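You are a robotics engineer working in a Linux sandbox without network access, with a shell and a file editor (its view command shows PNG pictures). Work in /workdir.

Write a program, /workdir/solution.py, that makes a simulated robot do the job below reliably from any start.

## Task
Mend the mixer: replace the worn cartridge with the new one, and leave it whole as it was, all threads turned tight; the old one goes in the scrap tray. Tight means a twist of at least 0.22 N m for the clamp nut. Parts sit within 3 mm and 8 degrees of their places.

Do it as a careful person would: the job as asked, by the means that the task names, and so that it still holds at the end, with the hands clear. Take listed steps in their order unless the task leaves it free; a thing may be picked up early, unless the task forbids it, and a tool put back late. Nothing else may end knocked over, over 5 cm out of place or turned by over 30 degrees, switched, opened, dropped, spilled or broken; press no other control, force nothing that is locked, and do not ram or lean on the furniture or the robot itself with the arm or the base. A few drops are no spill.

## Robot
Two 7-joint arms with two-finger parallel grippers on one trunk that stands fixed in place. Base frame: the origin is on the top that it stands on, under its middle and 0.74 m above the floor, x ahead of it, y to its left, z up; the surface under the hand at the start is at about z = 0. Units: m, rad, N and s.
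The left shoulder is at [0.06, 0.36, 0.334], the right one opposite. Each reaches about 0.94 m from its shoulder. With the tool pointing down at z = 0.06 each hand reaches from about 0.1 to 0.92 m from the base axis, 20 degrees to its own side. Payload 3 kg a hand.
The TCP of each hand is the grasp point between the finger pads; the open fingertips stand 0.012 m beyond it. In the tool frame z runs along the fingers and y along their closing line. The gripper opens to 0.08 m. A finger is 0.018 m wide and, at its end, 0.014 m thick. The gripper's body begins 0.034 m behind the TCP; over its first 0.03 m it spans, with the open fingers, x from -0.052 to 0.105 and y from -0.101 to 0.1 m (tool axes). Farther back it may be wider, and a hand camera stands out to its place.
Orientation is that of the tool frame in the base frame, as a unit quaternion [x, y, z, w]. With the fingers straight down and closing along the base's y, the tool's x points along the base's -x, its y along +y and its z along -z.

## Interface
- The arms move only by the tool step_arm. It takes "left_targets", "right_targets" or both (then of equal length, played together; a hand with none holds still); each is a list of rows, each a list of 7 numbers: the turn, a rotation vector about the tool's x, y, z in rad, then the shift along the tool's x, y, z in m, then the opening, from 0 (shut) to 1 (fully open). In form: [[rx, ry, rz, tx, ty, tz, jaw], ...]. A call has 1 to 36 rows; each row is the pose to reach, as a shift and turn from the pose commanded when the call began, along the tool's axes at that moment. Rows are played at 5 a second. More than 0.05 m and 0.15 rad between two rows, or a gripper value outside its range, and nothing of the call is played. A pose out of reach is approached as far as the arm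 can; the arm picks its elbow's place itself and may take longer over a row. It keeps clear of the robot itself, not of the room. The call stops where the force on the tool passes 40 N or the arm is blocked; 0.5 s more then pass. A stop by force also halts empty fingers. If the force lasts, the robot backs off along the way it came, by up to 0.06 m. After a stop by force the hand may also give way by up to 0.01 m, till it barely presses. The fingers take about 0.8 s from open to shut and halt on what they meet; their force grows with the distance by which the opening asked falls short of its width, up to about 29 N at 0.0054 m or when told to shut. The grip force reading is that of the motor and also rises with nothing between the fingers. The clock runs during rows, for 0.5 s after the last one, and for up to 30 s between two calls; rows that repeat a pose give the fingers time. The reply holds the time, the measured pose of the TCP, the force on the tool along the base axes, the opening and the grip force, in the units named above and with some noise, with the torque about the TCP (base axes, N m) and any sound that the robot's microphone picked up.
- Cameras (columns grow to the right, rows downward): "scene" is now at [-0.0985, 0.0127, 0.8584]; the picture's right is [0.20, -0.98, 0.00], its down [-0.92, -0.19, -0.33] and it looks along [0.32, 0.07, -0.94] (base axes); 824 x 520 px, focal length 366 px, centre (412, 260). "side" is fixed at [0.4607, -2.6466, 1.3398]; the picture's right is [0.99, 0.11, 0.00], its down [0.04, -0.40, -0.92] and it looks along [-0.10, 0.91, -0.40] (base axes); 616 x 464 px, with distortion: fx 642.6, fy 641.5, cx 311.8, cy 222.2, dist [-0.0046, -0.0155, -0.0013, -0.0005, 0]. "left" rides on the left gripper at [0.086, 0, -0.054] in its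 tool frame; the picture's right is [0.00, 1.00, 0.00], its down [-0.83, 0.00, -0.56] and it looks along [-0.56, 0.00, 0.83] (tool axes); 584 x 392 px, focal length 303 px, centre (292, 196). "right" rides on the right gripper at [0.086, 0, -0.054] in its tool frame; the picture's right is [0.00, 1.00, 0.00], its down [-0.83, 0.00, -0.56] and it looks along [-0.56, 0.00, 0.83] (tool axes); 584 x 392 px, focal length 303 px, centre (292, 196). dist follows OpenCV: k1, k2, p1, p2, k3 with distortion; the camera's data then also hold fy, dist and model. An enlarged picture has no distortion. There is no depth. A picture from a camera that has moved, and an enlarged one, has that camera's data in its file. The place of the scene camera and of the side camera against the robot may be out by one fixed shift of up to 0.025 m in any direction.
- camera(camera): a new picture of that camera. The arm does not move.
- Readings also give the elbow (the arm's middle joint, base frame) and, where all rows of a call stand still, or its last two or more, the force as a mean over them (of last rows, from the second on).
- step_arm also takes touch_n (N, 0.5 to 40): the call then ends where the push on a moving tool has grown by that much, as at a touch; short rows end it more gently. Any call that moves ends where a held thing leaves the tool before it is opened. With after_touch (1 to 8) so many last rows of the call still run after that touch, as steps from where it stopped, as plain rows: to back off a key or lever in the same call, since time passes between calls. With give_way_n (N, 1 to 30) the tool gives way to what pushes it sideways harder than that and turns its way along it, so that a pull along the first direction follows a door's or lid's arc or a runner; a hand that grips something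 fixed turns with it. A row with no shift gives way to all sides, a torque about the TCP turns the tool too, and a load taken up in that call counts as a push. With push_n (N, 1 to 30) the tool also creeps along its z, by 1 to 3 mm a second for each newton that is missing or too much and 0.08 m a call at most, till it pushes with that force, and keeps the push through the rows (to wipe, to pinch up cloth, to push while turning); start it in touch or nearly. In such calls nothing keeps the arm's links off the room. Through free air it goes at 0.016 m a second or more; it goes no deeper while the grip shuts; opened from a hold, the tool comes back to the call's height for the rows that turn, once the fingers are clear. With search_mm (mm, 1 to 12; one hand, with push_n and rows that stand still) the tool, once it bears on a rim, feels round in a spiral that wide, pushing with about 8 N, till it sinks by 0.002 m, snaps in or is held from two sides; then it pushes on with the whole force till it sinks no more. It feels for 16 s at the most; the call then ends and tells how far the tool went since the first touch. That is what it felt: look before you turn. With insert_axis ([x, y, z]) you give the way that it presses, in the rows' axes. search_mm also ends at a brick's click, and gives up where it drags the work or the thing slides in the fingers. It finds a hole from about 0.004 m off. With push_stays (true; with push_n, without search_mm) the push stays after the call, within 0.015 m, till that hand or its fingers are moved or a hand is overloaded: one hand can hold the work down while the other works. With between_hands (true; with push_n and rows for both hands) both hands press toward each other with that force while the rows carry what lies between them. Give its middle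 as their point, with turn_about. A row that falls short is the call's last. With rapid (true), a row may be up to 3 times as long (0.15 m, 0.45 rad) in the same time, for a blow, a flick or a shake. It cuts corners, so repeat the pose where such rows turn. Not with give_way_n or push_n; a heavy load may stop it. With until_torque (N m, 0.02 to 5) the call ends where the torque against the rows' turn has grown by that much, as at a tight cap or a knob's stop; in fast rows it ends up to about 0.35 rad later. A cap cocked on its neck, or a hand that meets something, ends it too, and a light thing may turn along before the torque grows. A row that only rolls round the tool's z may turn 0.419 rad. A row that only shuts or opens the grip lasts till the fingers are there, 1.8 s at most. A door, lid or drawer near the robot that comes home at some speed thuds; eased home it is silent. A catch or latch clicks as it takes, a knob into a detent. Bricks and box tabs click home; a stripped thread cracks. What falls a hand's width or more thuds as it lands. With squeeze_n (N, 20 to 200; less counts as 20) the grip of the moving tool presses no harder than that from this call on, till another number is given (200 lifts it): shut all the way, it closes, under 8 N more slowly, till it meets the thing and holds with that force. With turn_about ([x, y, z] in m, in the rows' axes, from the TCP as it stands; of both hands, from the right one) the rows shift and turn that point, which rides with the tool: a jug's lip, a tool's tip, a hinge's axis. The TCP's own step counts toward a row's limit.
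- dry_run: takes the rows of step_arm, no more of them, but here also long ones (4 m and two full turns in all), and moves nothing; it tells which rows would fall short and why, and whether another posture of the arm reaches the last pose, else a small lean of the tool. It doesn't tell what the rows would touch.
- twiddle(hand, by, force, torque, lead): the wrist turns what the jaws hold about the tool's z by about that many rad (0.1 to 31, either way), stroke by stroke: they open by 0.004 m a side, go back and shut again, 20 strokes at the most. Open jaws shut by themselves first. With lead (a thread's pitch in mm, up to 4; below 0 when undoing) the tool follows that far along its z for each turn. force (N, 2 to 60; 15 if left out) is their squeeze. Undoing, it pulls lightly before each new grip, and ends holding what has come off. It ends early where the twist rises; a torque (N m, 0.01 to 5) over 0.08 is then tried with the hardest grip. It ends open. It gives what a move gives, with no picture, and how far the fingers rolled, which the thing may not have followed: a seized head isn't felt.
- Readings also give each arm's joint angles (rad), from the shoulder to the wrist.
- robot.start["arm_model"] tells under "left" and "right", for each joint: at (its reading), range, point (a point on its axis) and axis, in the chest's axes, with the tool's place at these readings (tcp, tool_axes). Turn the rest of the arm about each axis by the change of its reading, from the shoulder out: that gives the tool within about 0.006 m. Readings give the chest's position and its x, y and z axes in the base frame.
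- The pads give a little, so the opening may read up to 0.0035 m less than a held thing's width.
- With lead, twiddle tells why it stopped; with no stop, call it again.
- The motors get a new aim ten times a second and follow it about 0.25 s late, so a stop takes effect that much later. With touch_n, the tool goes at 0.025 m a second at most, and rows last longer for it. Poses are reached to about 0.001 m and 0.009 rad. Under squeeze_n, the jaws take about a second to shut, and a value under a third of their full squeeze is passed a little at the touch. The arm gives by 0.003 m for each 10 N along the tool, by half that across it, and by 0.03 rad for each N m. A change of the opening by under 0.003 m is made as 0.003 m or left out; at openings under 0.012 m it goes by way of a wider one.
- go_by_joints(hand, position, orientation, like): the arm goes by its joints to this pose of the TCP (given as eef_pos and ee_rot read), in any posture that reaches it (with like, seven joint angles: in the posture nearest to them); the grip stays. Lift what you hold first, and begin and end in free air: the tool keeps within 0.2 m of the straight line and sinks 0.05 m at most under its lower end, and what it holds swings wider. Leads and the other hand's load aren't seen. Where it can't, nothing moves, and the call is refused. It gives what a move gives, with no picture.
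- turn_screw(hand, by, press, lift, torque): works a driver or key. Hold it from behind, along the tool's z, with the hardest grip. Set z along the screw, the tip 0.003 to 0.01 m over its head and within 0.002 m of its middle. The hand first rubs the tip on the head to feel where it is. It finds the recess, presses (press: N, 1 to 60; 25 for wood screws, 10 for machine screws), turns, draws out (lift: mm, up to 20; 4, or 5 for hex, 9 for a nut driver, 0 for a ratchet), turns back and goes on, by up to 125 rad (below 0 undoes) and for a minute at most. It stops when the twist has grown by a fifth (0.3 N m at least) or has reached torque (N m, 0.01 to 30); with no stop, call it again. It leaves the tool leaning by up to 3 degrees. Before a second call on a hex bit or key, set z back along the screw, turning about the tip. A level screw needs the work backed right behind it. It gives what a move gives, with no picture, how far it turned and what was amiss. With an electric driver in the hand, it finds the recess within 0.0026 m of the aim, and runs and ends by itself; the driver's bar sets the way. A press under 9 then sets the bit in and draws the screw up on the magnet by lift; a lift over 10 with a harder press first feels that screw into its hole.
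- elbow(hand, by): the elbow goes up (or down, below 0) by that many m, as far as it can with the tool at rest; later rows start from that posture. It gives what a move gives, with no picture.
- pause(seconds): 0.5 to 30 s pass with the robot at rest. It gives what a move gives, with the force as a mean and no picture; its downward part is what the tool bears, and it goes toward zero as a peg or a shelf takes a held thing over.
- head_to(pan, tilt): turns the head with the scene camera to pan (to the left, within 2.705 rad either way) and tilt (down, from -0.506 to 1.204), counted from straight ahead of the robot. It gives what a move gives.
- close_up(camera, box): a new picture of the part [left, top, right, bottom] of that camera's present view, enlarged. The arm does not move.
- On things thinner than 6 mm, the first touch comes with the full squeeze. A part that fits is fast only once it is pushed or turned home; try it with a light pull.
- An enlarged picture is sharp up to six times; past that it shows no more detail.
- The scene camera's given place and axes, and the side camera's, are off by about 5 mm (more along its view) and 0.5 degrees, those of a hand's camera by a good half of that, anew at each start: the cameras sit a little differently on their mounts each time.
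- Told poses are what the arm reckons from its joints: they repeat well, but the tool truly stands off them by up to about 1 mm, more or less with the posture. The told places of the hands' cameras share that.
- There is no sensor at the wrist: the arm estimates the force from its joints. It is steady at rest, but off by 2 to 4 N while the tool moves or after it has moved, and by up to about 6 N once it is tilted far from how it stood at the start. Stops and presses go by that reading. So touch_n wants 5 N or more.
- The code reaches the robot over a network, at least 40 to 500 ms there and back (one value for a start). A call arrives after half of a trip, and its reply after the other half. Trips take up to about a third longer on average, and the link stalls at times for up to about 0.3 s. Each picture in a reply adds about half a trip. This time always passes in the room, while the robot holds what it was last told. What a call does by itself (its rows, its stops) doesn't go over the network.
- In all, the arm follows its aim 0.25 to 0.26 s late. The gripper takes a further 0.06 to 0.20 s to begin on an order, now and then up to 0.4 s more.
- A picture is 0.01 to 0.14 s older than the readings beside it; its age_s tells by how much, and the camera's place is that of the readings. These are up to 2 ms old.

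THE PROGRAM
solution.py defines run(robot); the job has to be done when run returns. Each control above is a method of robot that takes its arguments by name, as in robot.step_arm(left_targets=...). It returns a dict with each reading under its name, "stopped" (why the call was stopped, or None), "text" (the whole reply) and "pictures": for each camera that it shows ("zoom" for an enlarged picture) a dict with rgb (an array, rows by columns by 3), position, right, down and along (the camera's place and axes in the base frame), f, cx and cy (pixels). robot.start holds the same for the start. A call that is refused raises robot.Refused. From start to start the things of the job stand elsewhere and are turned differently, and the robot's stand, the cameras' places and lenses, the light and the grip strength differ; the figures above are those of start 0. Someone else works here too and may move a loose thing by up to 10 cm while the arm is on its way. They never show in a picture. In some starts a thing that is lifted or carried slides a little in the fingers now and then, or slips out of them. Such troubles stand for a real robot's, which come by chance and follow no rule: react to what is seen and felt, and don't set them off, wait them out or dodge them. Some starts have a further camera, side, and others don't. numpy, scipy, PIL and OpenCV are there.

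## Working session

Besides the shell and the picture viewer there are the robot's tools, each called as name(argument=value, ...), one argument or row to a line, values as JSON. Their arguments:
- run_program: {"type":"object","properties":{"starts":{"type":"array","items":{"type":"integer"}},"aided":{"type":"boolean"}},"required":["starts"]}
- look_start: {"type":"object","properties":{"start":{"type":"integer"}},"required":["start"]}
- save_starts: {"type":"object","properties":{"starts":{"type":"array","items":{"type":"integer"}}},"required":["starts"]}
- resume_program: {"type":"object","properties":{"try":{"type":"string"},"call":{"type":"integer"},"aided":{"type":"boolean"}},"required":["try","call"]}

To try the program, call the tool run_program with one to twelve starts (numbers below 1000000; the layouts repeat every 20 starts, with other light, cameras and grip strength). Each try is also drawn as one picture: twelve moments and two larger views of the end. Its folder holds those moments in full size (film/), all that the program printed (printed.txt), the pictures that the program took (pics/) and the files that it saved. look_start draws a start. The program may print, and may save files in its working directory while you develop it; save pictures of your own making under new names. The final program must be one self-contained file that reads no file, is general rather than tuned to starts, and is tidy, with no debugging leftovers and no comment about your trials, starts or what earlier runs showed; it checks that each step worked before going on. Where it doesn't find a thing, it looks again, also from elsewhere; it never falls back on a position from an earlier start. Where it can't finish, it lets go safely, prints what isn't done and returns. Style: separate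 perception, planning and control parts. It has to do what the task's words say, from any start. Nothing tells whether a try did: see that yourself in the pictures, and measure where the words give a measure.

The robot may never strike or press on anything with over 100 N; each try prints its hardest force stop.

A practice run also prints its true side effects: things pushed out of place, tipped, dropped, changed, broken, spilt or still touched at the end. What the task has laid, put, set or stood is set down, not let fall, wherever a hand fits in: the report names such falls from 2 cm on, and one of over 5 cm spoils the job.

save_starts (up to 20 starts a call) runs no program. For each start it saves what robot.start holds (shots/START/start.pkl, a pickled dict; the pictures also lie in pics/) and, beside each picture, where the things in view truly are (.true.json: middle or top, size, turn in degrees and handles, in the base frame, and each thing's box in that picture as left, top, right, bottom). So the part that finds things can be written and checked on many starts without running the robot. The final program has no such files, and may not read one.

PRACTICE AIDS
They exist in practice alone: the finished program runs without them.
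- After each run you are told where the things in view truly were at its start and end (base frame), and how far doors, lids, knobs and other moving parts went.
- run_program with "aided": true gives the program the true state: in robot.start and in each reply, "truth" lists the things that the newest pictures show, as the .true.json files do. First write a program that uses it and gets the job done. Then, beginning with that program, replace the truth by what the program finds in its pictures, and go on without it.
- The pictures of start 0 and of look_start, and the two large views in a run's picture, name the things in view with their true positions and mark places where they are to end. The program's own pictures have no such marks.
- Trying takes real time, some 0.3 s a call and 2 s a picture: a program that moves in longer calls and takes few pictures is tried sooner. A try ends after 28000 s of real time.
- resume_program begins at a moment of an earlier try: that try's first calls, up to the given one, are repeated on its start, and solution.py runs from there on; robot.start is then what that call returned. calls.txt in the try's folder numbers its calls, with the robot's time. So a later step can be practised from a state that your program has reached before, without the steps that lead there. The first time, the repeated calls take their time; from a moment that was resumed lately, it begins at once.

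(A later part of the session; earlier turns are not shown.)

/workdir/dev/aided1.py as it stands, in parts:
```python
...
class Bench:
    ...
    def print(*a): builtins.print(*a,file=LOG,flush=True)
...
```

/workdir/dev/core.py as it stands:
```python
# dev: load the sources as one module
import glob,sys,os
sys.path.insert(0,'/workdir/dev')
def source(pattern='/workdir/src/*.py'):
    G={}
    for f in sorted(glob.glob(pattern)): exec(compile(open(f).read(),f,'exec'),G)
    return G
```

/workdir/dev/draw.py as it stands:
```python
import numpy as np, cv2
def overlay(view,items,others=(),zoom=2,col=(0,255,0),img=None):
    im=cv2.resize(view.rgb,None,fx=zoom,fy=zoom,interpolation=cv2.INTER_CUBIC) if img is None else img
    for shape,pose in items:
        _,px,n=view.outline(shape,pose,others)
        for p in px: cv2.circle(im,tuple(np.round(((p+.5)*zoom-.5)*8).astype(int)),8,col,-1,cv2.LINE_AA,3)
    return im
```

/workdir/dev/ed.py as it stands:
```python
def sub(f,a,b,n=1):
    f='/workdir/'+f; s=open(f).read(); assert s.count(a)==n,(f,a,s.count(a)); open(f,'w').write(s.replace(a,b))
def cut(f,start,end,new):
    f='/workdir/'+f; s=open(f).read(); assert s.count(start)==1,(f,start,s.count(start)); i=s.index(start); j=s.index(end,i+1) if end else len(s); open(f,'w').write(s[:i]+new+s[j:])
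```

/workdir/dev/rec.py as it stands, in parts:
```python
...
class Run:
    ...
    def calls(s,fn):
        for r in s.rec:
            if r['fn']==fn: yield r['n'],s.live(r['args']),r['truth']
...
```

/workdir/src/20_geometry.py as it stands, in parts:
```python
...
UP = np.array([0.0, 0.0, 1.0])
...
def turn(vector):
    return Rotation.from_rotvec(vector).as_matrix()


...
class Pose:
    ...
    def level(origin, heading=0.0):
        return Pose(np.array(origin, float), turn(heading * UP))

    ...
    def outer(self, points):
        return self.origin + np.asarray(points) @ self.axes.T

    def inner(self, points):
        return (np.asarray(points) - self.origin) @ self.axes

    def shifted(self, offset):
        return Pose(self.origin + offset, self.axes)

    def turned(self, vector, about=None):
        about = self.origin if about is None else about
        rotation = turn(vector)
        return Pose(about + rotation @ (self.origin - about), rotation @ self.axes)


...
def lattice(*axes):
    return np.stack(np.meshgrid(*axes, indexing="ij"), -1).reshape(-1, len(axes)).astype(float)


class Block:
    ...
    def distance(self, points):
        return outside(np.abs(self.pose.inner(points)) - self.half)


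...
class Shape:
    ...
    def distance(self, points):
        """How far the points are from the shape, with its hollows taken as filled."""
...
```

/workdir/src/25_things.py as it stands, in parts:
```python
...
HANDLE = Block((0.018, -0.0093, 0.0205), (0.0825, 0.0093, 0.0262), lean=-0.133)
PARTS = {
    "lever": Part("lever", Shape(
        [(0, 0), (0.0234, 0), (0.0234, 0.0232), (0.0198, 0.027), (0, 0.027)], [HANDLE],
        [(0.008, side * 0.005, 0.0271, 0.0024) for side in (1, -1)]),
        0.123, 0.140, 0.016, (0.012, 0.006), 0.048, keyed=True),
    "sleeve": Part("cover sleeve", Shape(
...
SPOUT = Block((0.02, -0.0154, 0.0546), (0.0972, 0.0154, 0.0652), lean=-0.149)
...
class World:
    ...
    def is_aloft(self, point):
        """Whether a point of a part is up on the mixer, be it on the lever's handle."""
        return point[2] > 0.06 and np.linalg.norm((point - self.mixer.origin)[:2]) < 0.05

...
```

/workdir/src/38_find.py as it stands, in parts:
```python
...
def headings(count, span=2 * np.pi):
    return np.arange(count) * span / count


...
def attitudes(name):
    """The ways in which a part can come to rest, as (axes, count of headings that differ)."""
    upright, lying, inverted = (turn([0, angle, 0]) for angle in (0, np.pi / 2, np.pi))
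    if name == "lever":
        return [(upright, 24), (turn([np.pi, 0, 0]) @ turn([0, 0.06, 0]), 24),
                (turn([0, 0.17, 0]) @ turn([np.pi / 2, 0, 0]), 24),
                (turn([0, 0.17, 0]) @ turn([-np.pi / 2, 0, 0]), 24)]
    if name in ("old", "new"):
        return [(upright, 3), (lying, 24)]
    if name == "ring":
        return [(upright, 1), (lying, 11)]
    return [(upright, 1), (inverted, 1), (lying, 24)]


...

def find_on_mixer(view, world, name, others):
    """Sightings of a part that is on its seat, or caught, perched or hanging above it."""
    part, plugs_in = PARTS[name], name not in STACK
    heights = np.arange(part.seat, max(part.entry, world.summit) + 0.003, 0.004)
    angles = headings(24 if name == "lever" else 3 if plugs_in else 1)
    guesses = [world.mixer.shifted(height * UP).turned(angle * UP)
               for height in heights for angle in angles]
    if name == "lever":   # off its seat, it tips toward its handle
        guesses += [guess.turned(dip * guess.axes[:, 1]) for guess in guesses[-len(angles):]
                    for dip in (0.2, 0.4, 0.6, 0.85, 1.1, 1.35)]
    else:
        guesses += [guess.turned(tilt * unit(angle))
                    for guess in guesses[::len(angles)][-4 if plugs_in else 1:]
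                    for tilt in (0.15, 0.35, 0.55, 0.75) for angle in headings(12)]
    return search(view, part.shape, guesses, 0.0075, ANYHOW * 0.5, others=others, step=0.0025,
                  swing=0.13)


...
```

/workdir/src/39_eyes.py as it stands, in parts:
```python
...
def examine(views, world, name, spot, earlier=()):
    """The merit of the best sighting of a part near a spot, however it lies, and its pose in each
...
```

View /workdir/m.png

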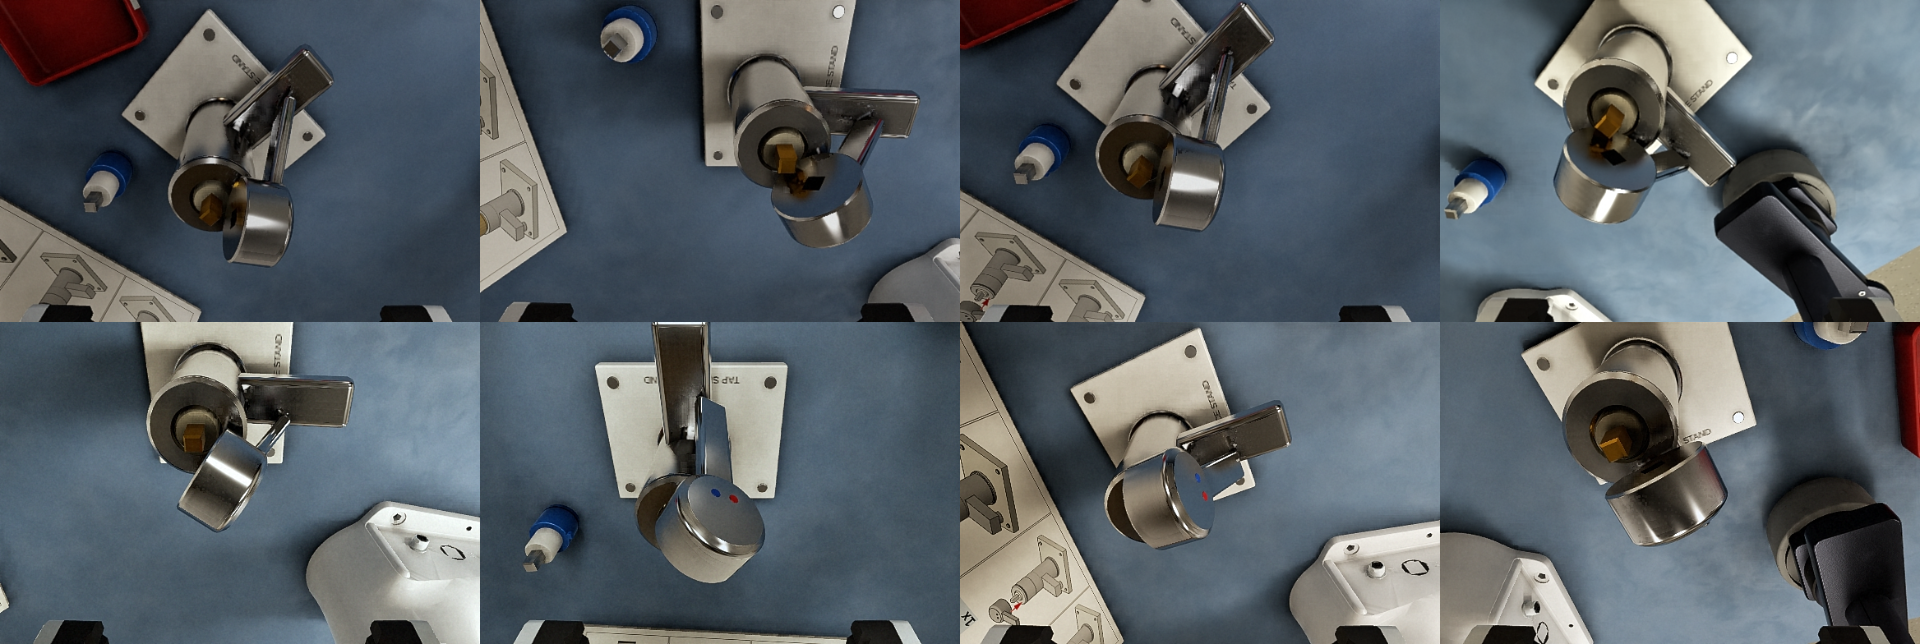

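```bash
cd /workdir && W=210 ./lg '049_start121' | tail -52 | cut -c1-210; echo; W=210 ./lg '049_start109' | tail -48
```

```text
 149 288.9 . go_by_joints [147.9 102.5 330.4] [-2.1, 0.5, 1.4] q 1.37 -0.22 0.02
 151 292.6 = go right [148. 102.8 247.9] twist,pitch,roll [57. -0. -0.] q 1.23 -0.12 0.15
 152 292.6 = examine lever 2 m0.67 at[182.2 99.1 133.7] tilt 14 ERR~[-0.1 -0.6 -1.2] (true tilt 14)
 152 292.6 = inspect m0.67 at[182.4 99.1 133.7] tilt 14 ERR~[ 0.1 -0.7 -1.2] (true tilt 14)
 152 292.6 > pick_up lever
 154 297.1 = go right [178.8 100.3 149.3] twist,pitch,roll [ 77. -13. -4.] q 1.17 -0.04 0.25
 155 297.1 = find_again lever m0.67(0.67,0.82,0.91) at[182.5 99.4 133.7] tilt 14 ERR~[ 0.2 -0.7 -1.1] (true tilt 14)
 163 310.5 = find_in_hand m0.55(0.55,1.00,0.84)
 163 310.5 = check_hold lever [ 0.4 -0.1 16.3] lean -0.1 o 0.0479 at[182.1 99.1 158.3] tilt 14 ERR~[-0.2 0.1 -1.5] (true tilt 14)
 163 310.5 > put_on_bench
 165 314.5 = go right [240.5 240. 16.4] twist,pitch,roll [73. 0. 0.] q 1.11 0.57 0.17
 166 314.5 = find_in_hand m0.56(0.56,0.99,0.84)
 166 314.5 = check_hold lever [ 0.4 -0.3 16.5] lean -0.1 o 0.0479 at[240.8 240.1 79.7] tilt 0 ERR[ 0. 0.1 -0.3] dh -0.1 (true tilt 1)
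 167 314.5 = is_bare True
 169 321.6 . step_arm {'touch_n': 7.0} TOUCH [240.3 240.3 15.7] [-2.1, -1.0, 1.3] q 1.12 0.75 0.15
 172 325.1 = find_again lever m0.66(0.66,0.99,0.91) at[239.9 240.1 -0.3] tilt 0 ERR[ 0.1 -0.9 -0.3] dh -0.3 (true tilt 0)
 172 325.1 > pick_up lever
 174 327.1 = go right [240. 240.1 15.7] twist,pitch,roll [74. 0. -0.] q 1.10 0.58 0.19
 175 327.1 = find_again lever m0.67(0.67,0.99,0.91) at[240.3 240.1 -0.6] tilt 0 ERR[ 0.5 -0.9 -0.6] dh -0.3 (true tilt 0)
 183 341.5 = find_in_hand m0.53(0.53,1.00,0.88)
 183 341.5 = check_hold lever [-0.3 -0.1 16.2] lean 0.3 o 0.0479 at[240.5 239.3 80. ] tilt 0 ERR[ 0.7 -0.2 -1. ] dh 0.6 (true tilt 0)
 185 345.1 = go right [182. 99.7 172.2] twist,pitch,roll [76. -0. -0.] q 1.05 0.05 0.26
 187 348.3 > recover
 190 351.9 > set_aside lever
 192 355.8 . step_arm heard: thud [185.2 99.4 240. ] [-0.9, 0.0, 0.8] q 1.06 -0.09 0.24
 192 355.8 = go right [184.9 99.3 240. ] twist,pitch,roll [30. -0. 0.] q 1.06 -0.09 0.24
 193 355.8 = find_anywhere lever m0.57 [336. 350. 28.] t177 | m0.36 [295. 527. 23.] t90 | m0.33 [173. 90. 123.] t1 TRUE [0.357, 0.378, 0.013] 177
 193 355.8 > inspect lever [354.6 373.6 14.7]
 195 368.6 = go right [319.3 338.2 140.2] twist,pitch,roll [-65. -0. 0.] q 0.96 0.87 0.36
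 196 368.6 = examine lever 1 m0.66 at[339.6 352.8 28.1] tilt 177 ERR~[ 1.1 -1.1 1.6] (true tilt 177)
 199 376.9 = go right [339. 330.7 139.6] twist,pitch,roll [91. -0. 0.] q 1.24 0.84 -0.08
 200 376.9 = examine lever 2 m0.60 at[337.6 353.9 28.4] tilt 177 ERR~[-0.9 0. 1.9] (true tilt 177)
 200 376.9 = inspect m0.60 at[337.6 353.8 28.4] tilt 177 ERR~[-0.9 -0.1 1.9] (true tilt 177)
 200 376.9 > pick_up lever
 201 376.9 . dry_run (row 4: the arm would meet the other arm; short by 0.04 m and 0.0 rad; another posture of the arm reaches the 
   (+5 dry)
 206 376.9 > unwind
 207 386.5 . step_arm right hand out of reach, approached as far as the arm can: row 6 (row 6: the arm would meet the other arm; short by 0.022 m and 0.0 rad) [339.6 329.7 260.7] [-1.0, 0.1, -0.6] q 1.24 0.71 -
 207 386.5 !! unwind the right arm fell short
 207 386.5 > recover
 208 387.4 > pick_up lever
 209 387.4 . dry_run (row 1: the arm would meet the other arm; short by 0.03 m and 0.0 rad; another posture of the arm reaches the 
   (+5 dry)
 214 387.4 > unwind
 215 393.5 . step_arm right hand out of reach, approached as far as the arm can: row 1 (row 1: the arm would meet the other arm; short by 0.023 m and 0.0 rad) [339.6 329.8 260.4] [-1.0, 0.3, -0.4] q 1.24 0.71 -
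 215 393.5 !! unwind the right arm fell short
 215 393.5 > recover
 217 394.4 . dry_run (row 1: the arm would meet the other arm; short by 0.03 m and 0.0 rad; another posture of the arm reaches the 
   (+5 dry)
 222 394.4 > unwind
 223 399.1 . step_arm right hand out of reach, approached as far as the arm can: row 1 (row 1: the arm would meet the other arm; short by 0.023 m and 0.0 rad) [339.6 329.8 260.4] [-1.1, 0.1, -0.5] q 1.24 0.71 -
 223 399.1 !! unwind the right arm fell short

 120 244.9 = go right [262.9 150.9 110.2] twist,pitch,roll [ 1. -0. 0.] q 1.60 0.39 -0.39
 121 244.9 = examine lever 1 m0.20 at[234.3 193.4 49.5] tilt 91 ERR~[ -5.9 -37. 14.9] (true tilt 90)
 121 244.9 = inspect m0.20 at[234.3 193.4 49.5] tilt 91 ERR~[ -5.9 -37. 14.9] (true tilt 90)
 123 250.1 = go right [262.9 150.9 240. ] twist,pitch,roll [ 1. -0. 0.] q 1.62 0.13 -0.44
 124 250.1 = find_anywhere lever m0.51 [262. 246. 23.] t90 | m0.22 [245. 574. 23.] t90 | m0.22 [220. 526. 23.] t90 TRUE [0.263, 0.212, 0.019] 90
 124 250.1 > inspect lever [263.7 212.9 18.4]
 126 260.3 = go right [263.7 212.9 110.2] twist,pitch,roll [-20. -0. 0.] q 1.58 0.53 -0.36
 127 260.3 = examine lever 1 m0.49 at[262.7 245.4 22.9] tilt 90 ERR~[ 0.8 0.5 -0.9] (true tilt 90)
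 129 265.7 = go right [263.8 212.5 113.1] twist,pitch,roll [70. -0. 0.] q 1.84 0.60 -0.64
 130 265.7 = examine lever 2 m0.51 at[262.9 246. 23.1] tilt 90 ERR~[ 0.9 1.1 -1. ] (true tilt 90)
 130 265.7 = inspect m0.51 at[262.9 245.8 23.1] tilt 90 ERR~[ 0.8 1. -1. ] (true tilt 90)
 130 265.7 > inspect new [153.8 160. 35.3]
 132 271.3 = go right [153.8 160. 130.2] twist,pitch,roll [-10. -0. 0.] q 1.82 0.30 -0.42
 133 271.3 = examine new 1 m0.73 at[155. 157.3 0.1] tilt 0 ERR[-0.8 0.1 0.1] dh 89.6 (true tilt 0)
 133 271.3 = turn_to_tab lead 0.8 at[155. 157.3 0.1] tilt 0 ERR[-0.8 0.1 0.1] dh -0.4 (true tilt 0)
 135 276.3 > unwind
 137 281.5 . go_by_joints [153.5 108.6 330.3] [0.7, -0.4, 2.6] q 1.36 -0.21 0.01
 139 286.2 = go right [154.1 108.6 160.3] twist,pitch,roll [79. -0. 0.] q 1.17 0.09 0.20
 140 286.2 = examine new 2 m0.71 at[155.3 157.2 0.1] tilt 0 ERR[-0.5 -0. 0.1] dh 89.3 (true tilt 0)
 140 286.2 = turn_to_tab lead 4.2 at[155.3 157.2 0.1] tilt 0 ERR[-0.5 -0. 0.1] dh -0.7 (true tilt 0)
 143 294.9 = go right [154.3 108.5 160.4] twist,pitch,roll [-101. -0. 0.] q 0.93 0.09 0.44
 144 294.9 = examine new 3 m0.70 at[155.4 156.8 -0.1] tilt 0 ERR[-0.3 -0.4 -0.1] dh 89.6 (true tilt 0)
 144 294.9 = turn_to_tab lead 11.1 at[155.4 156.8 -0.1] tilt 0 ERR[-0.3 -0.4 -0.1] dh -0.4 (true tilt 0)
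 144 294.9 = inspect m0.70 at[155.2 157.1 -0. ] tilt 0 ERR[-0.5 -0.1 -0. ] dh -0.4 (true tilt 0)
 147 303.1 = go right [258.6 241.1 30.8] twist,pitch,roll [42. -0. 15.] q 1.07 0.49 0.14
 148 303.1 = find_again lever m0.52(0.52,1.00,1.00) at[262.7 246.9 23.2] tilt 90 ERR~[ 0.6 2.1 -0.9] (true tilt 90)
 154 315.6 . step_arm {'touch_n': 35.0} stopped in row 15 (right hand): the held thing left the tool; the commanded pose is now the measured one [263.1 240.3 58.9] [-2.0, -1.7, 6.8] q 1.08 0.63 0.16
 154 315.6 !! pick_up a part slipped out of the right hand
 154 315.6 > recover
 157 320.8 > pick_up lever
 159 325.3 = go right [263.1 240.3 240. ] twist,pitch,roll [-41. -0. 0.] q 1.03 0.36 0.24
 160 325.3 = find_anywhere lever m0.60 [262. 250. 23.] t90 | m0.34 [324. 703. 23.] t90 | m0.24 [529. 585. 24.] t90 TRUE [0.263, 0.217, 0.019] 90
 160 325.3 > inspect lever [263.6 217.3 18.4]
 162 336.4 = go right [263.6 217.3 110.2] twist,pitch,roll [-19. -0. 0.] q 1.06 0.51 0.18
 163 336.4 = examine lever 1 m0.47 at[263. 251. 23.5] tilt 90 ERR~[ 1.2 1.2 -0.6] (true tilt 90)
 165 341.8 = go right [264.2 218.2 113.4] twist,pitch,roll [71. -0. 0.] q 1.34 0.50 -0.11
 166 341.8 = examine lever 2 m0.51 at[263.6 250.7 23.5] tilt 90 ERR~[ 1.3 0.8 -0.5] (true tilt 90)
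 166 341.8 = inspect m0.51 at[263.4 250.8 23.5] tilt 90 ERR~[ 1. 0.9 -0.5] (true tilt 90)
 168 345.8 = go right [259.1 246.1 31.2] twist,pitch,roll [43. -0. 15.] q 1.03 0.51 0.18
 169 345.8 = find_again lever m0.52(0.52,1.00,1.00) at[263.4 251.3 23.5] tilt 90 ERR~[ 0.8 1.4 -0.5] (true tilt 90)
 177 359.6 = find_in_hand m0.44(0.44,1.00,0.87)
 177 359.6 = check_hold lever [-6.5 0. 7.9] lean -90.6 o 0.0469 at[273.2 232.8 100.8] tilt 90 ERR~[ 0.6 0.9 -1.2] (true tilt 90)
 177 359.6 > put_on_bench
 178 359.6 . dry_run (row 11: the arm is stretched; short by 0.001 m and 0.052 rad; another posture of the arm reaches the last pos
   (+9 dry)
 189 368.7 . step_arm stopped in row 22 (right hand): the held thing left the tool; the commanded pose is now the measured one heard: thud [ 445. -172.4 218.2] [-0.4, 0.1, 3.5] q 0.61 -0.24 -0.2
 189 368.7 !! go a part slipped out of the right hand
 189 368.7 > recover
```

```bash
cd /workdir/dev && cat > t_tmp.py <<'EOF'
from ed import *
cut('src/38_find.py','''    if name == "lever":   # off its seat''','''    else:
        guesses += [guess.turned(tilt''','''    if name == "lever":
        guesses += [pose for guess in guesses[-len(angles):] for pose in tipped_levers(guess)]
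''')
sub('src/38_find.py','''def find_on_mixer(''','''def tipped_levers(level):
    """A lever that misses the stem tips toward its handle, at most till that stands on the spout.
    Its hub may then roll round the stem."""
    for dip in (0.2, 0.4, 0.6, 0.85, 1.1, 1.35, 1.65):
        tipped = level.turned(dip * level.axes[:, 1]).shifted(0.004 * dip ** 2 * level.axes[:, 0])
        for roll in (0.0,) if dip < 1.2 else (-0.4, -0.2, 0.0, 0.2, 0.4):
            yield tipped.turned(roll * tipped.axes[:, 2])


def find_on_mixer(''')
EOF
python3 t_tmp.py; cat > t_tmp.py <<'EOF'
from rec import *
from draw import overlay
import cv2,time
ims=[]
for name in ('049_start102','049_start107','049_start115','049_start121'):
    R=Run(name)
    for n,a,truth in R.calls('examine'):
        views,world,nm,spot=a[:4]
        t=truth['lever']
        if world.is_aloft(spot) and t['centre'][2]>.1 and t['tilt']>5:
            t0=time.time(); m,poses=examine(*a); p=poses[-1]
            print(name,n,len(views),t['tilt'],f'm{m:.2f} tilt {np.degrees(p.tilt):.0f}',(p.outer([.0298,0,.016])-t['centre'])*1000,(p.origin-world.mixer.origin)*1000,f'{time.time()-t0:.1f}s')
            ims.append(cv2.resize(overlay(views[-1],[(PARTS['lever'].shape,p)]),(480,322)))
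    for n,a,truth in R.calls('find_anywhere'):
        view,world,nm,scr=a; t=truth['lever']
        if nm=='lever' and t['centre'][2]>.1 and t['tilt']>5:
            s=find_on_mixer(view,world,nm,scr)[0]; p=s.pose
            print('   wide',n,t['tilt'],f'm{s.merit:.2f} tilt {np.degrees(p.tilt):.0f}',(p.outer([.0298,0,.016])-t['centre'])*1000)
while len(ims)%4: ims.append(0*ims[0])
cv2.imwrite('/workdir/m.png',np.vstack([np.hstack(ims[i:i+4]) for i in range(0,len(ims),4)])[...,::-1])
EOF
python3 t_tmp.py | cut -c1-220
```

```text
049_start102 333 1 96 m0.63 tilt 96 [25.4 14.  -5.2] [-12.9   6.8 143.7] 2.0s
049_start102 396 1 96 m0.52 tilt 95 [ 9.5  7.7 -7.9] [-13.5   8.2 142.7] 1.9s
049_start102 460 1 96 m0.63 tilt 96 [20.6 10.8 -6.9] [-13.1   6.3 143.8] 1.9s
   wide 330 96 m0.45 tilt 94 [ 3.3  6.9 -5.6]
   wide 345 96 m0.37 tilt 32 [-10.5 -14.9  19.2]
   wide 378 96 m0.52 tilt 3 [  4.7 -10.1  18.7]
   wide 384 96 m0.19 tilt 95 [ 47.2 -36.8  -5.6]
   wide 399 96 m0.03 tilt 63 [25.  19.2  3.7]
   wide 418 96 m0.16 tilt 35 [ 8.3  1.2 19.3]
   wide 421 96 m0.56 tilt 96 [ 5.5  4.8 -5.7]
   wide 454 96 m0.61 tilt 95 [25.9 16.9 -5.3]
   wide 463 96 m0.28 tilt 78 [ 2.1 -2.9 -0.6]
049_start107 90 1 97 m0.59 tilt 94 [16.1  7.8 -7.2] [-11.1   8.6 143.6] 1.9s
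   wide 47 97 m0.54 tilt 95 [27.4 10.6 -5.4]
   wide 95 97 m0.61 tilt 95 [ 7.5  2.3 -5.5]
   wide 120 97 m0.59 tilt 1 [  4.7 -15.9  19.1]
   wide 131 97 m0.39 tilt 97 [ 4.4  2.3 -5.8]
   wide 141 97 m0.03 tilt 63 [50.  17.4  3.7]
   wide 170 97 m0.13 tilt 77 [13.9  7.6 -2.7]
   wide 200 97 m0.55 tilt 96 [22.1  6.8 -6.8]
   wide 247 97 m0.11 tilt 0 [ 51.6 -29.5  23.3]
   wide 257 97 m0.06 tilt 0 [ 48.3 -31.9  39. ]
049_start115 85 1 23 m0.38 tilt 23 [-2.5 -2.2  3.5] [ -1.8   0.5 142.3] 1.9s
049_start115 88 2 23 m0.37 tilt 25 [ 0.8 -0.4 -3.4] [  1.6   1.5 136.5] 2.2s
049_start115 92 3 23 m0.37 tilt 25 [ 0.9 -0.2 -3.3] [  1.7   1.7 136.6] 2.5s
049_start115 142 1 79 m0.68 tilt 77 [ 5.6 11.8 -0.2] [ -4.2  12.1 142.9] 1.9s
049_start115 145 2 79 m0.61 tilt 80 [ 0.6 -0.4 -0.1] [ -3.7  11.1 143.4] 2.2s
   wide 44 23 m0.41 tilt 21 [-2.4 -2.4  3.6]
   wide 139 79 m0.56 tilt 79 [ 0.3  0.5 -0.3]
049_start121 85 1 79 m0.70 tilt 79 [ 0.4  0.3 -0.9] [-12.  -13.2 143.1] 1.9s
049_start121 88 2 79 m0.64 tilt 79 [ 0.5  0.4 -0.9] [-11.7 -13.5 142.9] 2.2s
049_start121 145 1 14 m0.51 tilt 4 [-2.3  1.8 -4.4] [ -4.1   5.2 124.3] 2.0s
049_start121 152 2 14 m0.67 tilt 14 [-0.5 -0.5 -0.5] [ -0.2  -0.4 133.7] 2.2s
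   wide 47 79 m0.66 tilt 79 [ 0.3  0.6 -0.8]
   wide 142 14 m0.43 tilt 3 [-0.4 -2.8  3.8]
```

View /workdir/m.png

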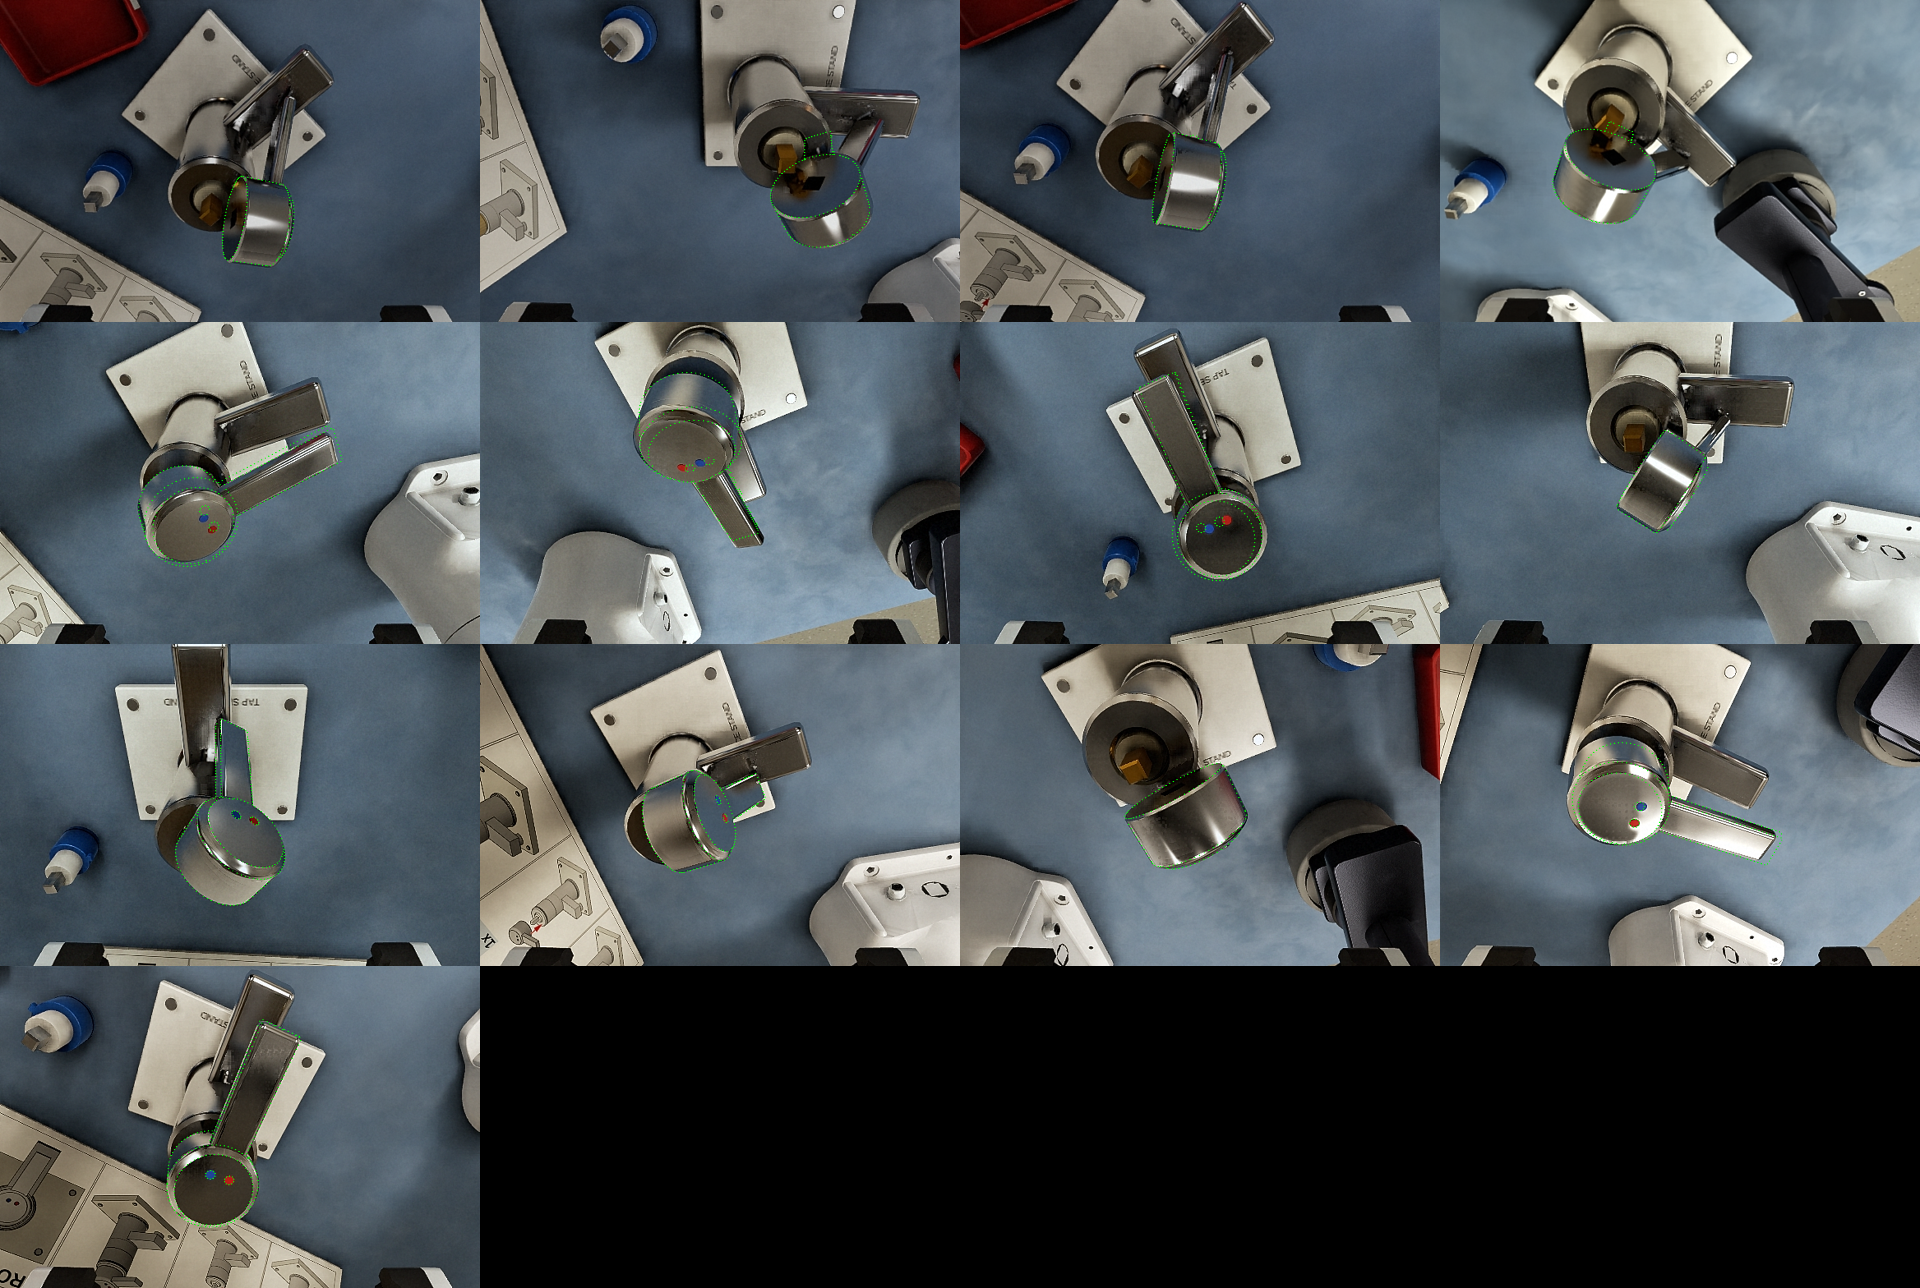

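```bash
cd /workdir/dev && cp t_tmp.py t_lever.py && cat > t_tmp.py <<'EOF'
from ed import *
cut('src/38_find.py','def tipped_levers(','def find_on_mixer(','''def tipped_levers(mixer):
    """Poses of a lever that has missed the stem and tipped toward its handle. Tipped far, it stands
    with that on the spout, and its hub may have rolled round the stem."""
    tip = HANDLE.pose.outer([HANDLE.half[0], 0, 0])
    for angle in headings(24):
        level = mixer.shifted(0.143 * UP).turned(angle * UP)
        yield from (level.turned(dip * level.axes[:, 1]) for dip in (0.2, 0.4, 0.6, 0.85, 1.1))
        for dip, roll in lattice((1.35, 1.5, 1.65), np.linspace(-0.75, 0.75, 11)):
            pose = level @ Pose(np.array([0.013, 0, 0]), turn([0, dip, 0]) @ turn(roll * UP))
            if SPOUT.distance(mixer.inner(pose.outer(tip))) < 0.006:
                yield pose


''')
sub('src/38_find.py','''        guesses += [pose for guess in guesses[-len(angles):] for pose in tipped_levers(guess)]''','''        guesses += tipped_levers(world.mixer)''')
EOF
python3 t_tmp.py; python3 -c "
from rec import *
print(len(list(tipped_levers(Pose.level([0,0,0])))))"; python3 t_lever.py | cut -c1-220
```

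```text
177
049_start102 333 1 96 m0.61 tilt 95 [ 3.4  4.3 -5.2] [-12.6   7.8 142.6] 1.5s
049_start102 396 1 96 m0.49 tilt 95 [ 9.8  7.9 -7.2] [-13.5   8.5 143.5] 1.5s
049_start102 460 1 96 m0.56 tilt 94 [ 6.9  5.3 -6.8] [-13.2   6.8 142.8] 1.5s
   wide 330 96 m0.44 tilt 95 [ 7.8  5.6 -6.5]
   wide 345 96 m0.37 tilt 32 [-10.5 -14.9  19.3]
   wide 378 96 m0.52 tilt 3 [  4.7 -10.1  18.7]
   wide 384 96 m0.23 tilt 63 [ 70.  -13.5   3.1]
   wide 399 96 m0.08 tilt 50 [25.8 10.8 11.2]
   wide 418 96 m0.10 tilt 0 [16.6  2.  18.9]
   wide 421 96 m0.50 tilt 94 [ 3.   5.5 -4.8]
   wide 454 96 m0.59 tilt 93 [ 3.5  7.8 -5. ]
   wide 463 96 m0.26 tilt 96 [13.6 -5.6 -7.9]
049_start107 90 1 97 m0.57 tilt 95 [ 8.4  4.3 -6.4] [-10.9   8.8 143.6] 1.4s
   wide 47 97 m0.39 tilt 94 [ 3.4  3.6 -5.1]
   wide 95 97 m0.54 tilt 94 [-0.6 -0.4 -5.1]
   wide 120 97 m0.59 tilt 1 [  4.7 -15.9  19.1]
   wide 131 97 m0.11 tilt 49 [ 24.  -42.5  11. ]
   wide 141 97 m0.05 tilt 48 [23.3  6.8 11.2]
   wide 170 97 m0.07 tilt 34 [-6.5  2.8 19.6]
   wide 200 97 m0.58 tilt 96 [ 4.6  1.  -4.5]
   wide 247 97 m0.11 tilt 0 [ 51.6 -29.5  23.3]
   wide 257 97 m0.06 tilt 0 [ 48.3 -31.9  39. ]
049_start115 85 1 23 m0.40 tilt 22 [-2.6 -2.5  3.7] [ -1.9   0.3 142.2] 1.4s
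049_start115 88 2 23 m0.37 tilt 25 [ 0.8 -0.4 -3.4] [  1.6   1.5 136.5] 1.7s
049_start115 92 3 23 m0.37 tilt 25 [ 0.9 -0.2 -3.3] [  1.7   1.7 136.6] 1.9s
049_start115 142 1 79 m0.60 tilt 78 [ 0.4  2.5 -0.3] [ -4.1  12.  143. ] 1.4s
049_start115 145 2 79 m0.61 tilt 80 [ 0.6 -0.5 -0.2] [ -3.8  11.1 143.4] 1.7s
   wide 44 23 m0.41 tilt 22 [-2.6 -2.5  3.9]
   wide 139 79 m0.48 tilt 79 [ 0.8  1.8 -0.8]
049_start121 85 1 79 m0.45 tilt 78 [  0.3 -11.4  -2.7] [-12.4 -13.3 143.1] 1.4s
049_start121 88 2 79 m0.56 tilt 79 [  1.3 -11.5  -2.9] [-11.6 -13.6 143.1] 1.7s
049_start121 145 1 14 m0.51 tilt 4 [-2.3  1.8 -4.4] [ -4.1   5.2 124.3] 1.4s
049_start121 152 2 14 m0.67 tilt 14 [-0.5 -0.5 -0.5] [ -0.2  -0.4 133.7] 1.7s
   wide 47 79 m0.46 tilt 78 [-0.2 -7.1 -2.1]
   wide 142 14 m0.43 tilt 3 [-0.4 -2.8  3.8]
```

View /workdir/m.png

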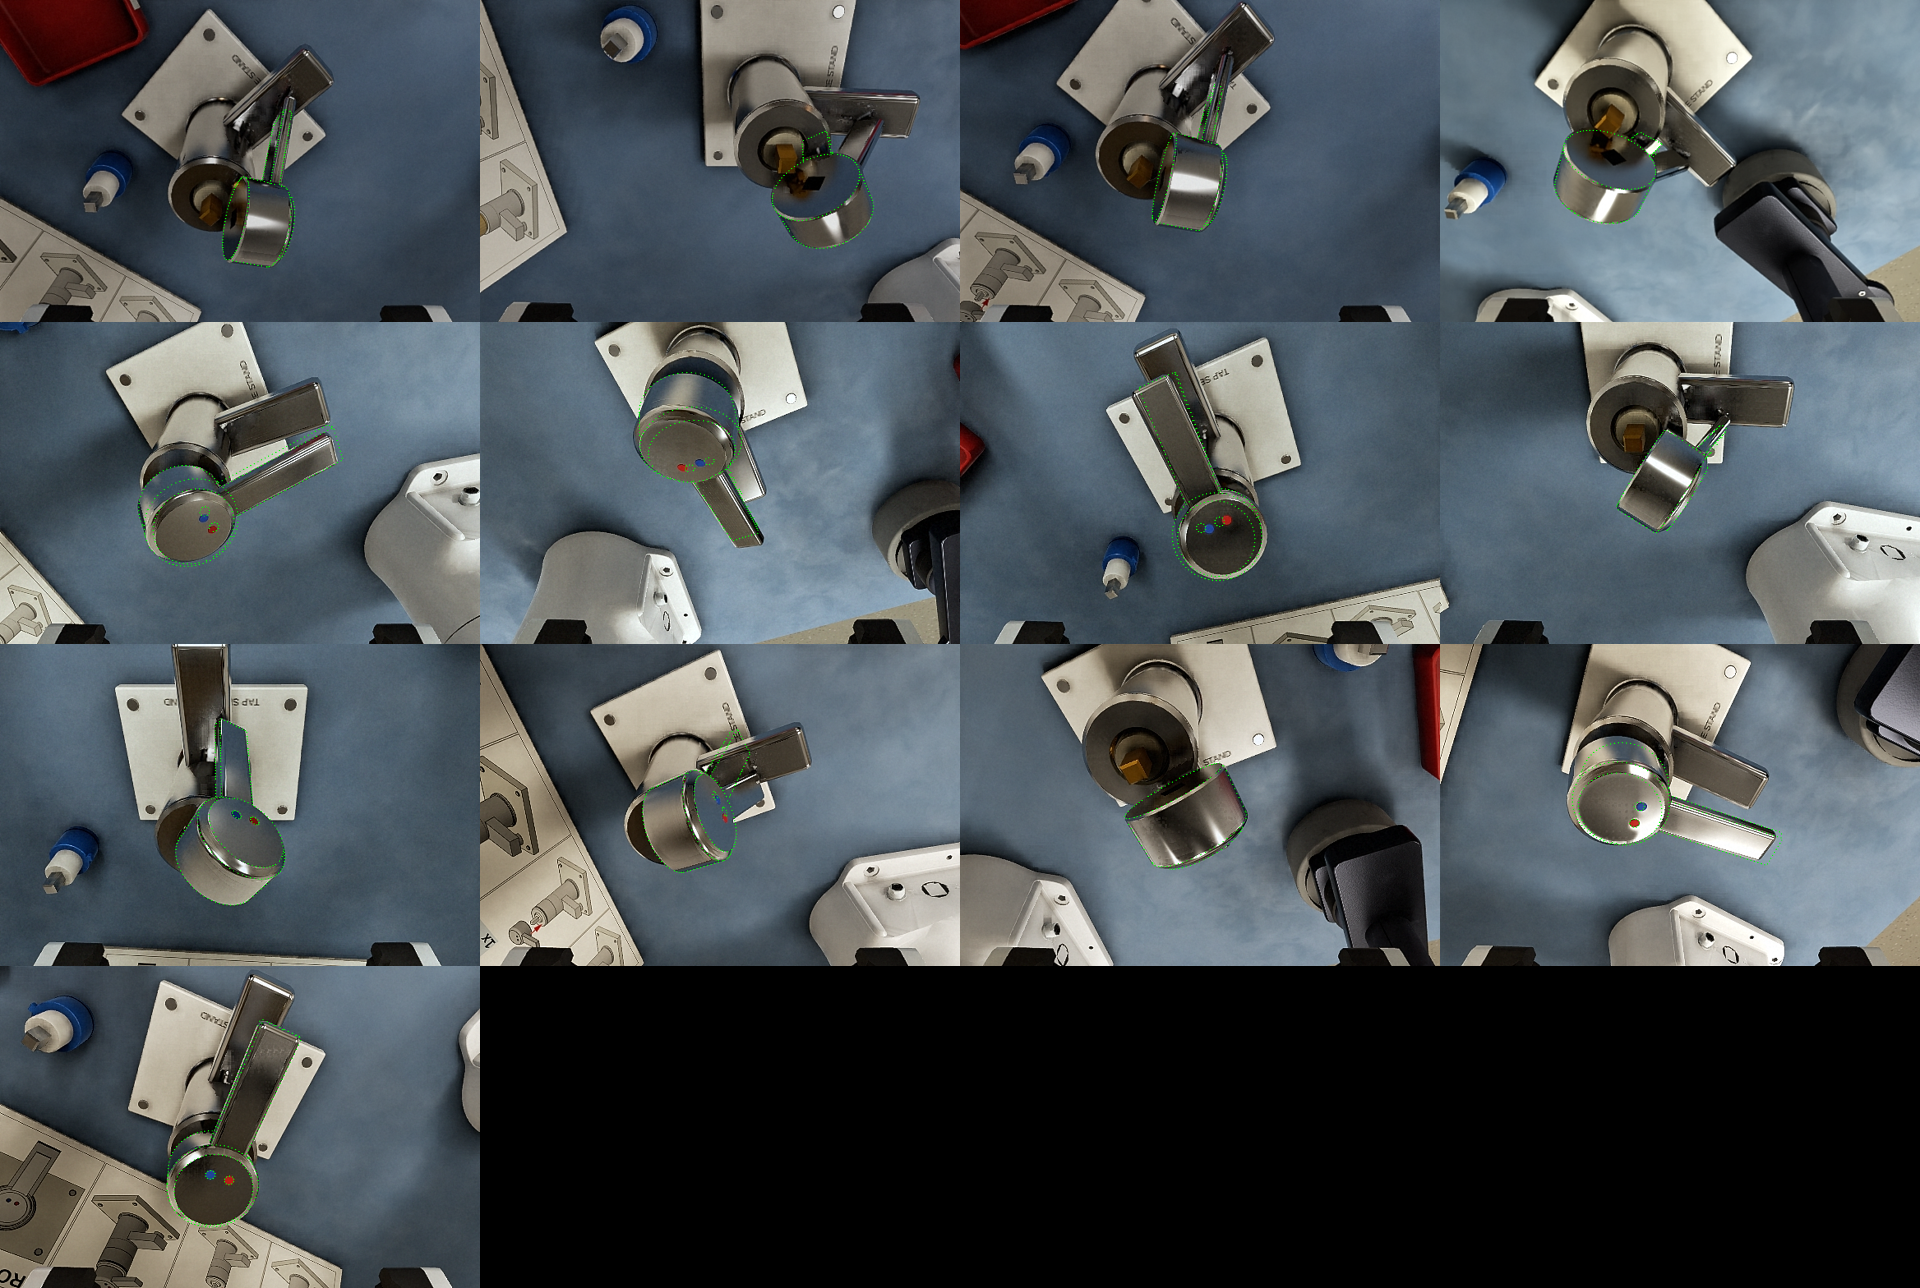

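```bash
cd /workdir/dev && sed -i 's/np.linspace(-0.75, 0.75, 11)/np.linspace(-1.05, 1.05, 15)/; s/pose.outer(tip))) < 0.006/pose.outer(tip))) < 0.012/' ../src/38_find.py && python3 -c "
from rec import *
print(len(list(tipped_levers(Pose.level([0,0,0])))))"; python3 t_lever.py | grep -v wide | cut -c1-220
```

```text
229
049_start102 333 1 96 m0.64 tilt 95 [ 0.1  1.6 -2.7] [-12.8   7.1 143.3] 1.8s
049_start102 396 1 96 m0.60 tilt 95 [-1.7  1.4 -3. ] [-14.3   7.7 142.8] 1.6s
049_start102 460 1 96 m0.58 tilt 95 [ 0.7  1.8 -2.1] [-12.4   7.1 144. ] 1.7s
049_start107 90 1 97 m0.60 tilt 95 [ 0.2  1.2 -2.4] [-10.9   8.7 143.7] 1.7s
049_start115 85 1 23 m0.40 tilt 22 [-2.6 -2.5  3.7] [ -1.9   0.3 142.2] 1.7s
049_start115 88 2 23 m0.37 tilt 25 [ 0.8 -0.4 -3.4] [  1.6   1.5 136.5] 1.9s
049_start115 92 3 23 m0.37 tilt 25 [ 0.9 -0.2 -3.3] [  1.7   1.7 136.6] 2.2s
049_start115 142 1 79 m0.60 tilt 78 [ 0.4  2.5 -0.3] [ -4.1  12.  143. ] 1.6s
049_start115 145 2 79 m0.61 tilt 78 [-0.8 -0.3  0.3] [ -4.   11.5 143. ] 1.9s
049_start121 85 1 79 m0.53 tilt 78 [-0.1 -2.  -1.5] [-12.2 -13.3 143.1] 1.6s
049_start121 88 2 79 m0.58 tilt 78 [ 0.8 -2.9 -1.3] [-11.5 -13.8 143.5] 1.8s
049_start121 145 1 14 m0.51 tilt 4 [-2.3  1.8 -4.4] [ -4.1   5.2 124.3] 1.6s
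049_start121 152 2 14 m0.67 tilt 14 [-0.5 -0.5 -0.5] [ -0.2  -0.4 133.7] 1.9s
```

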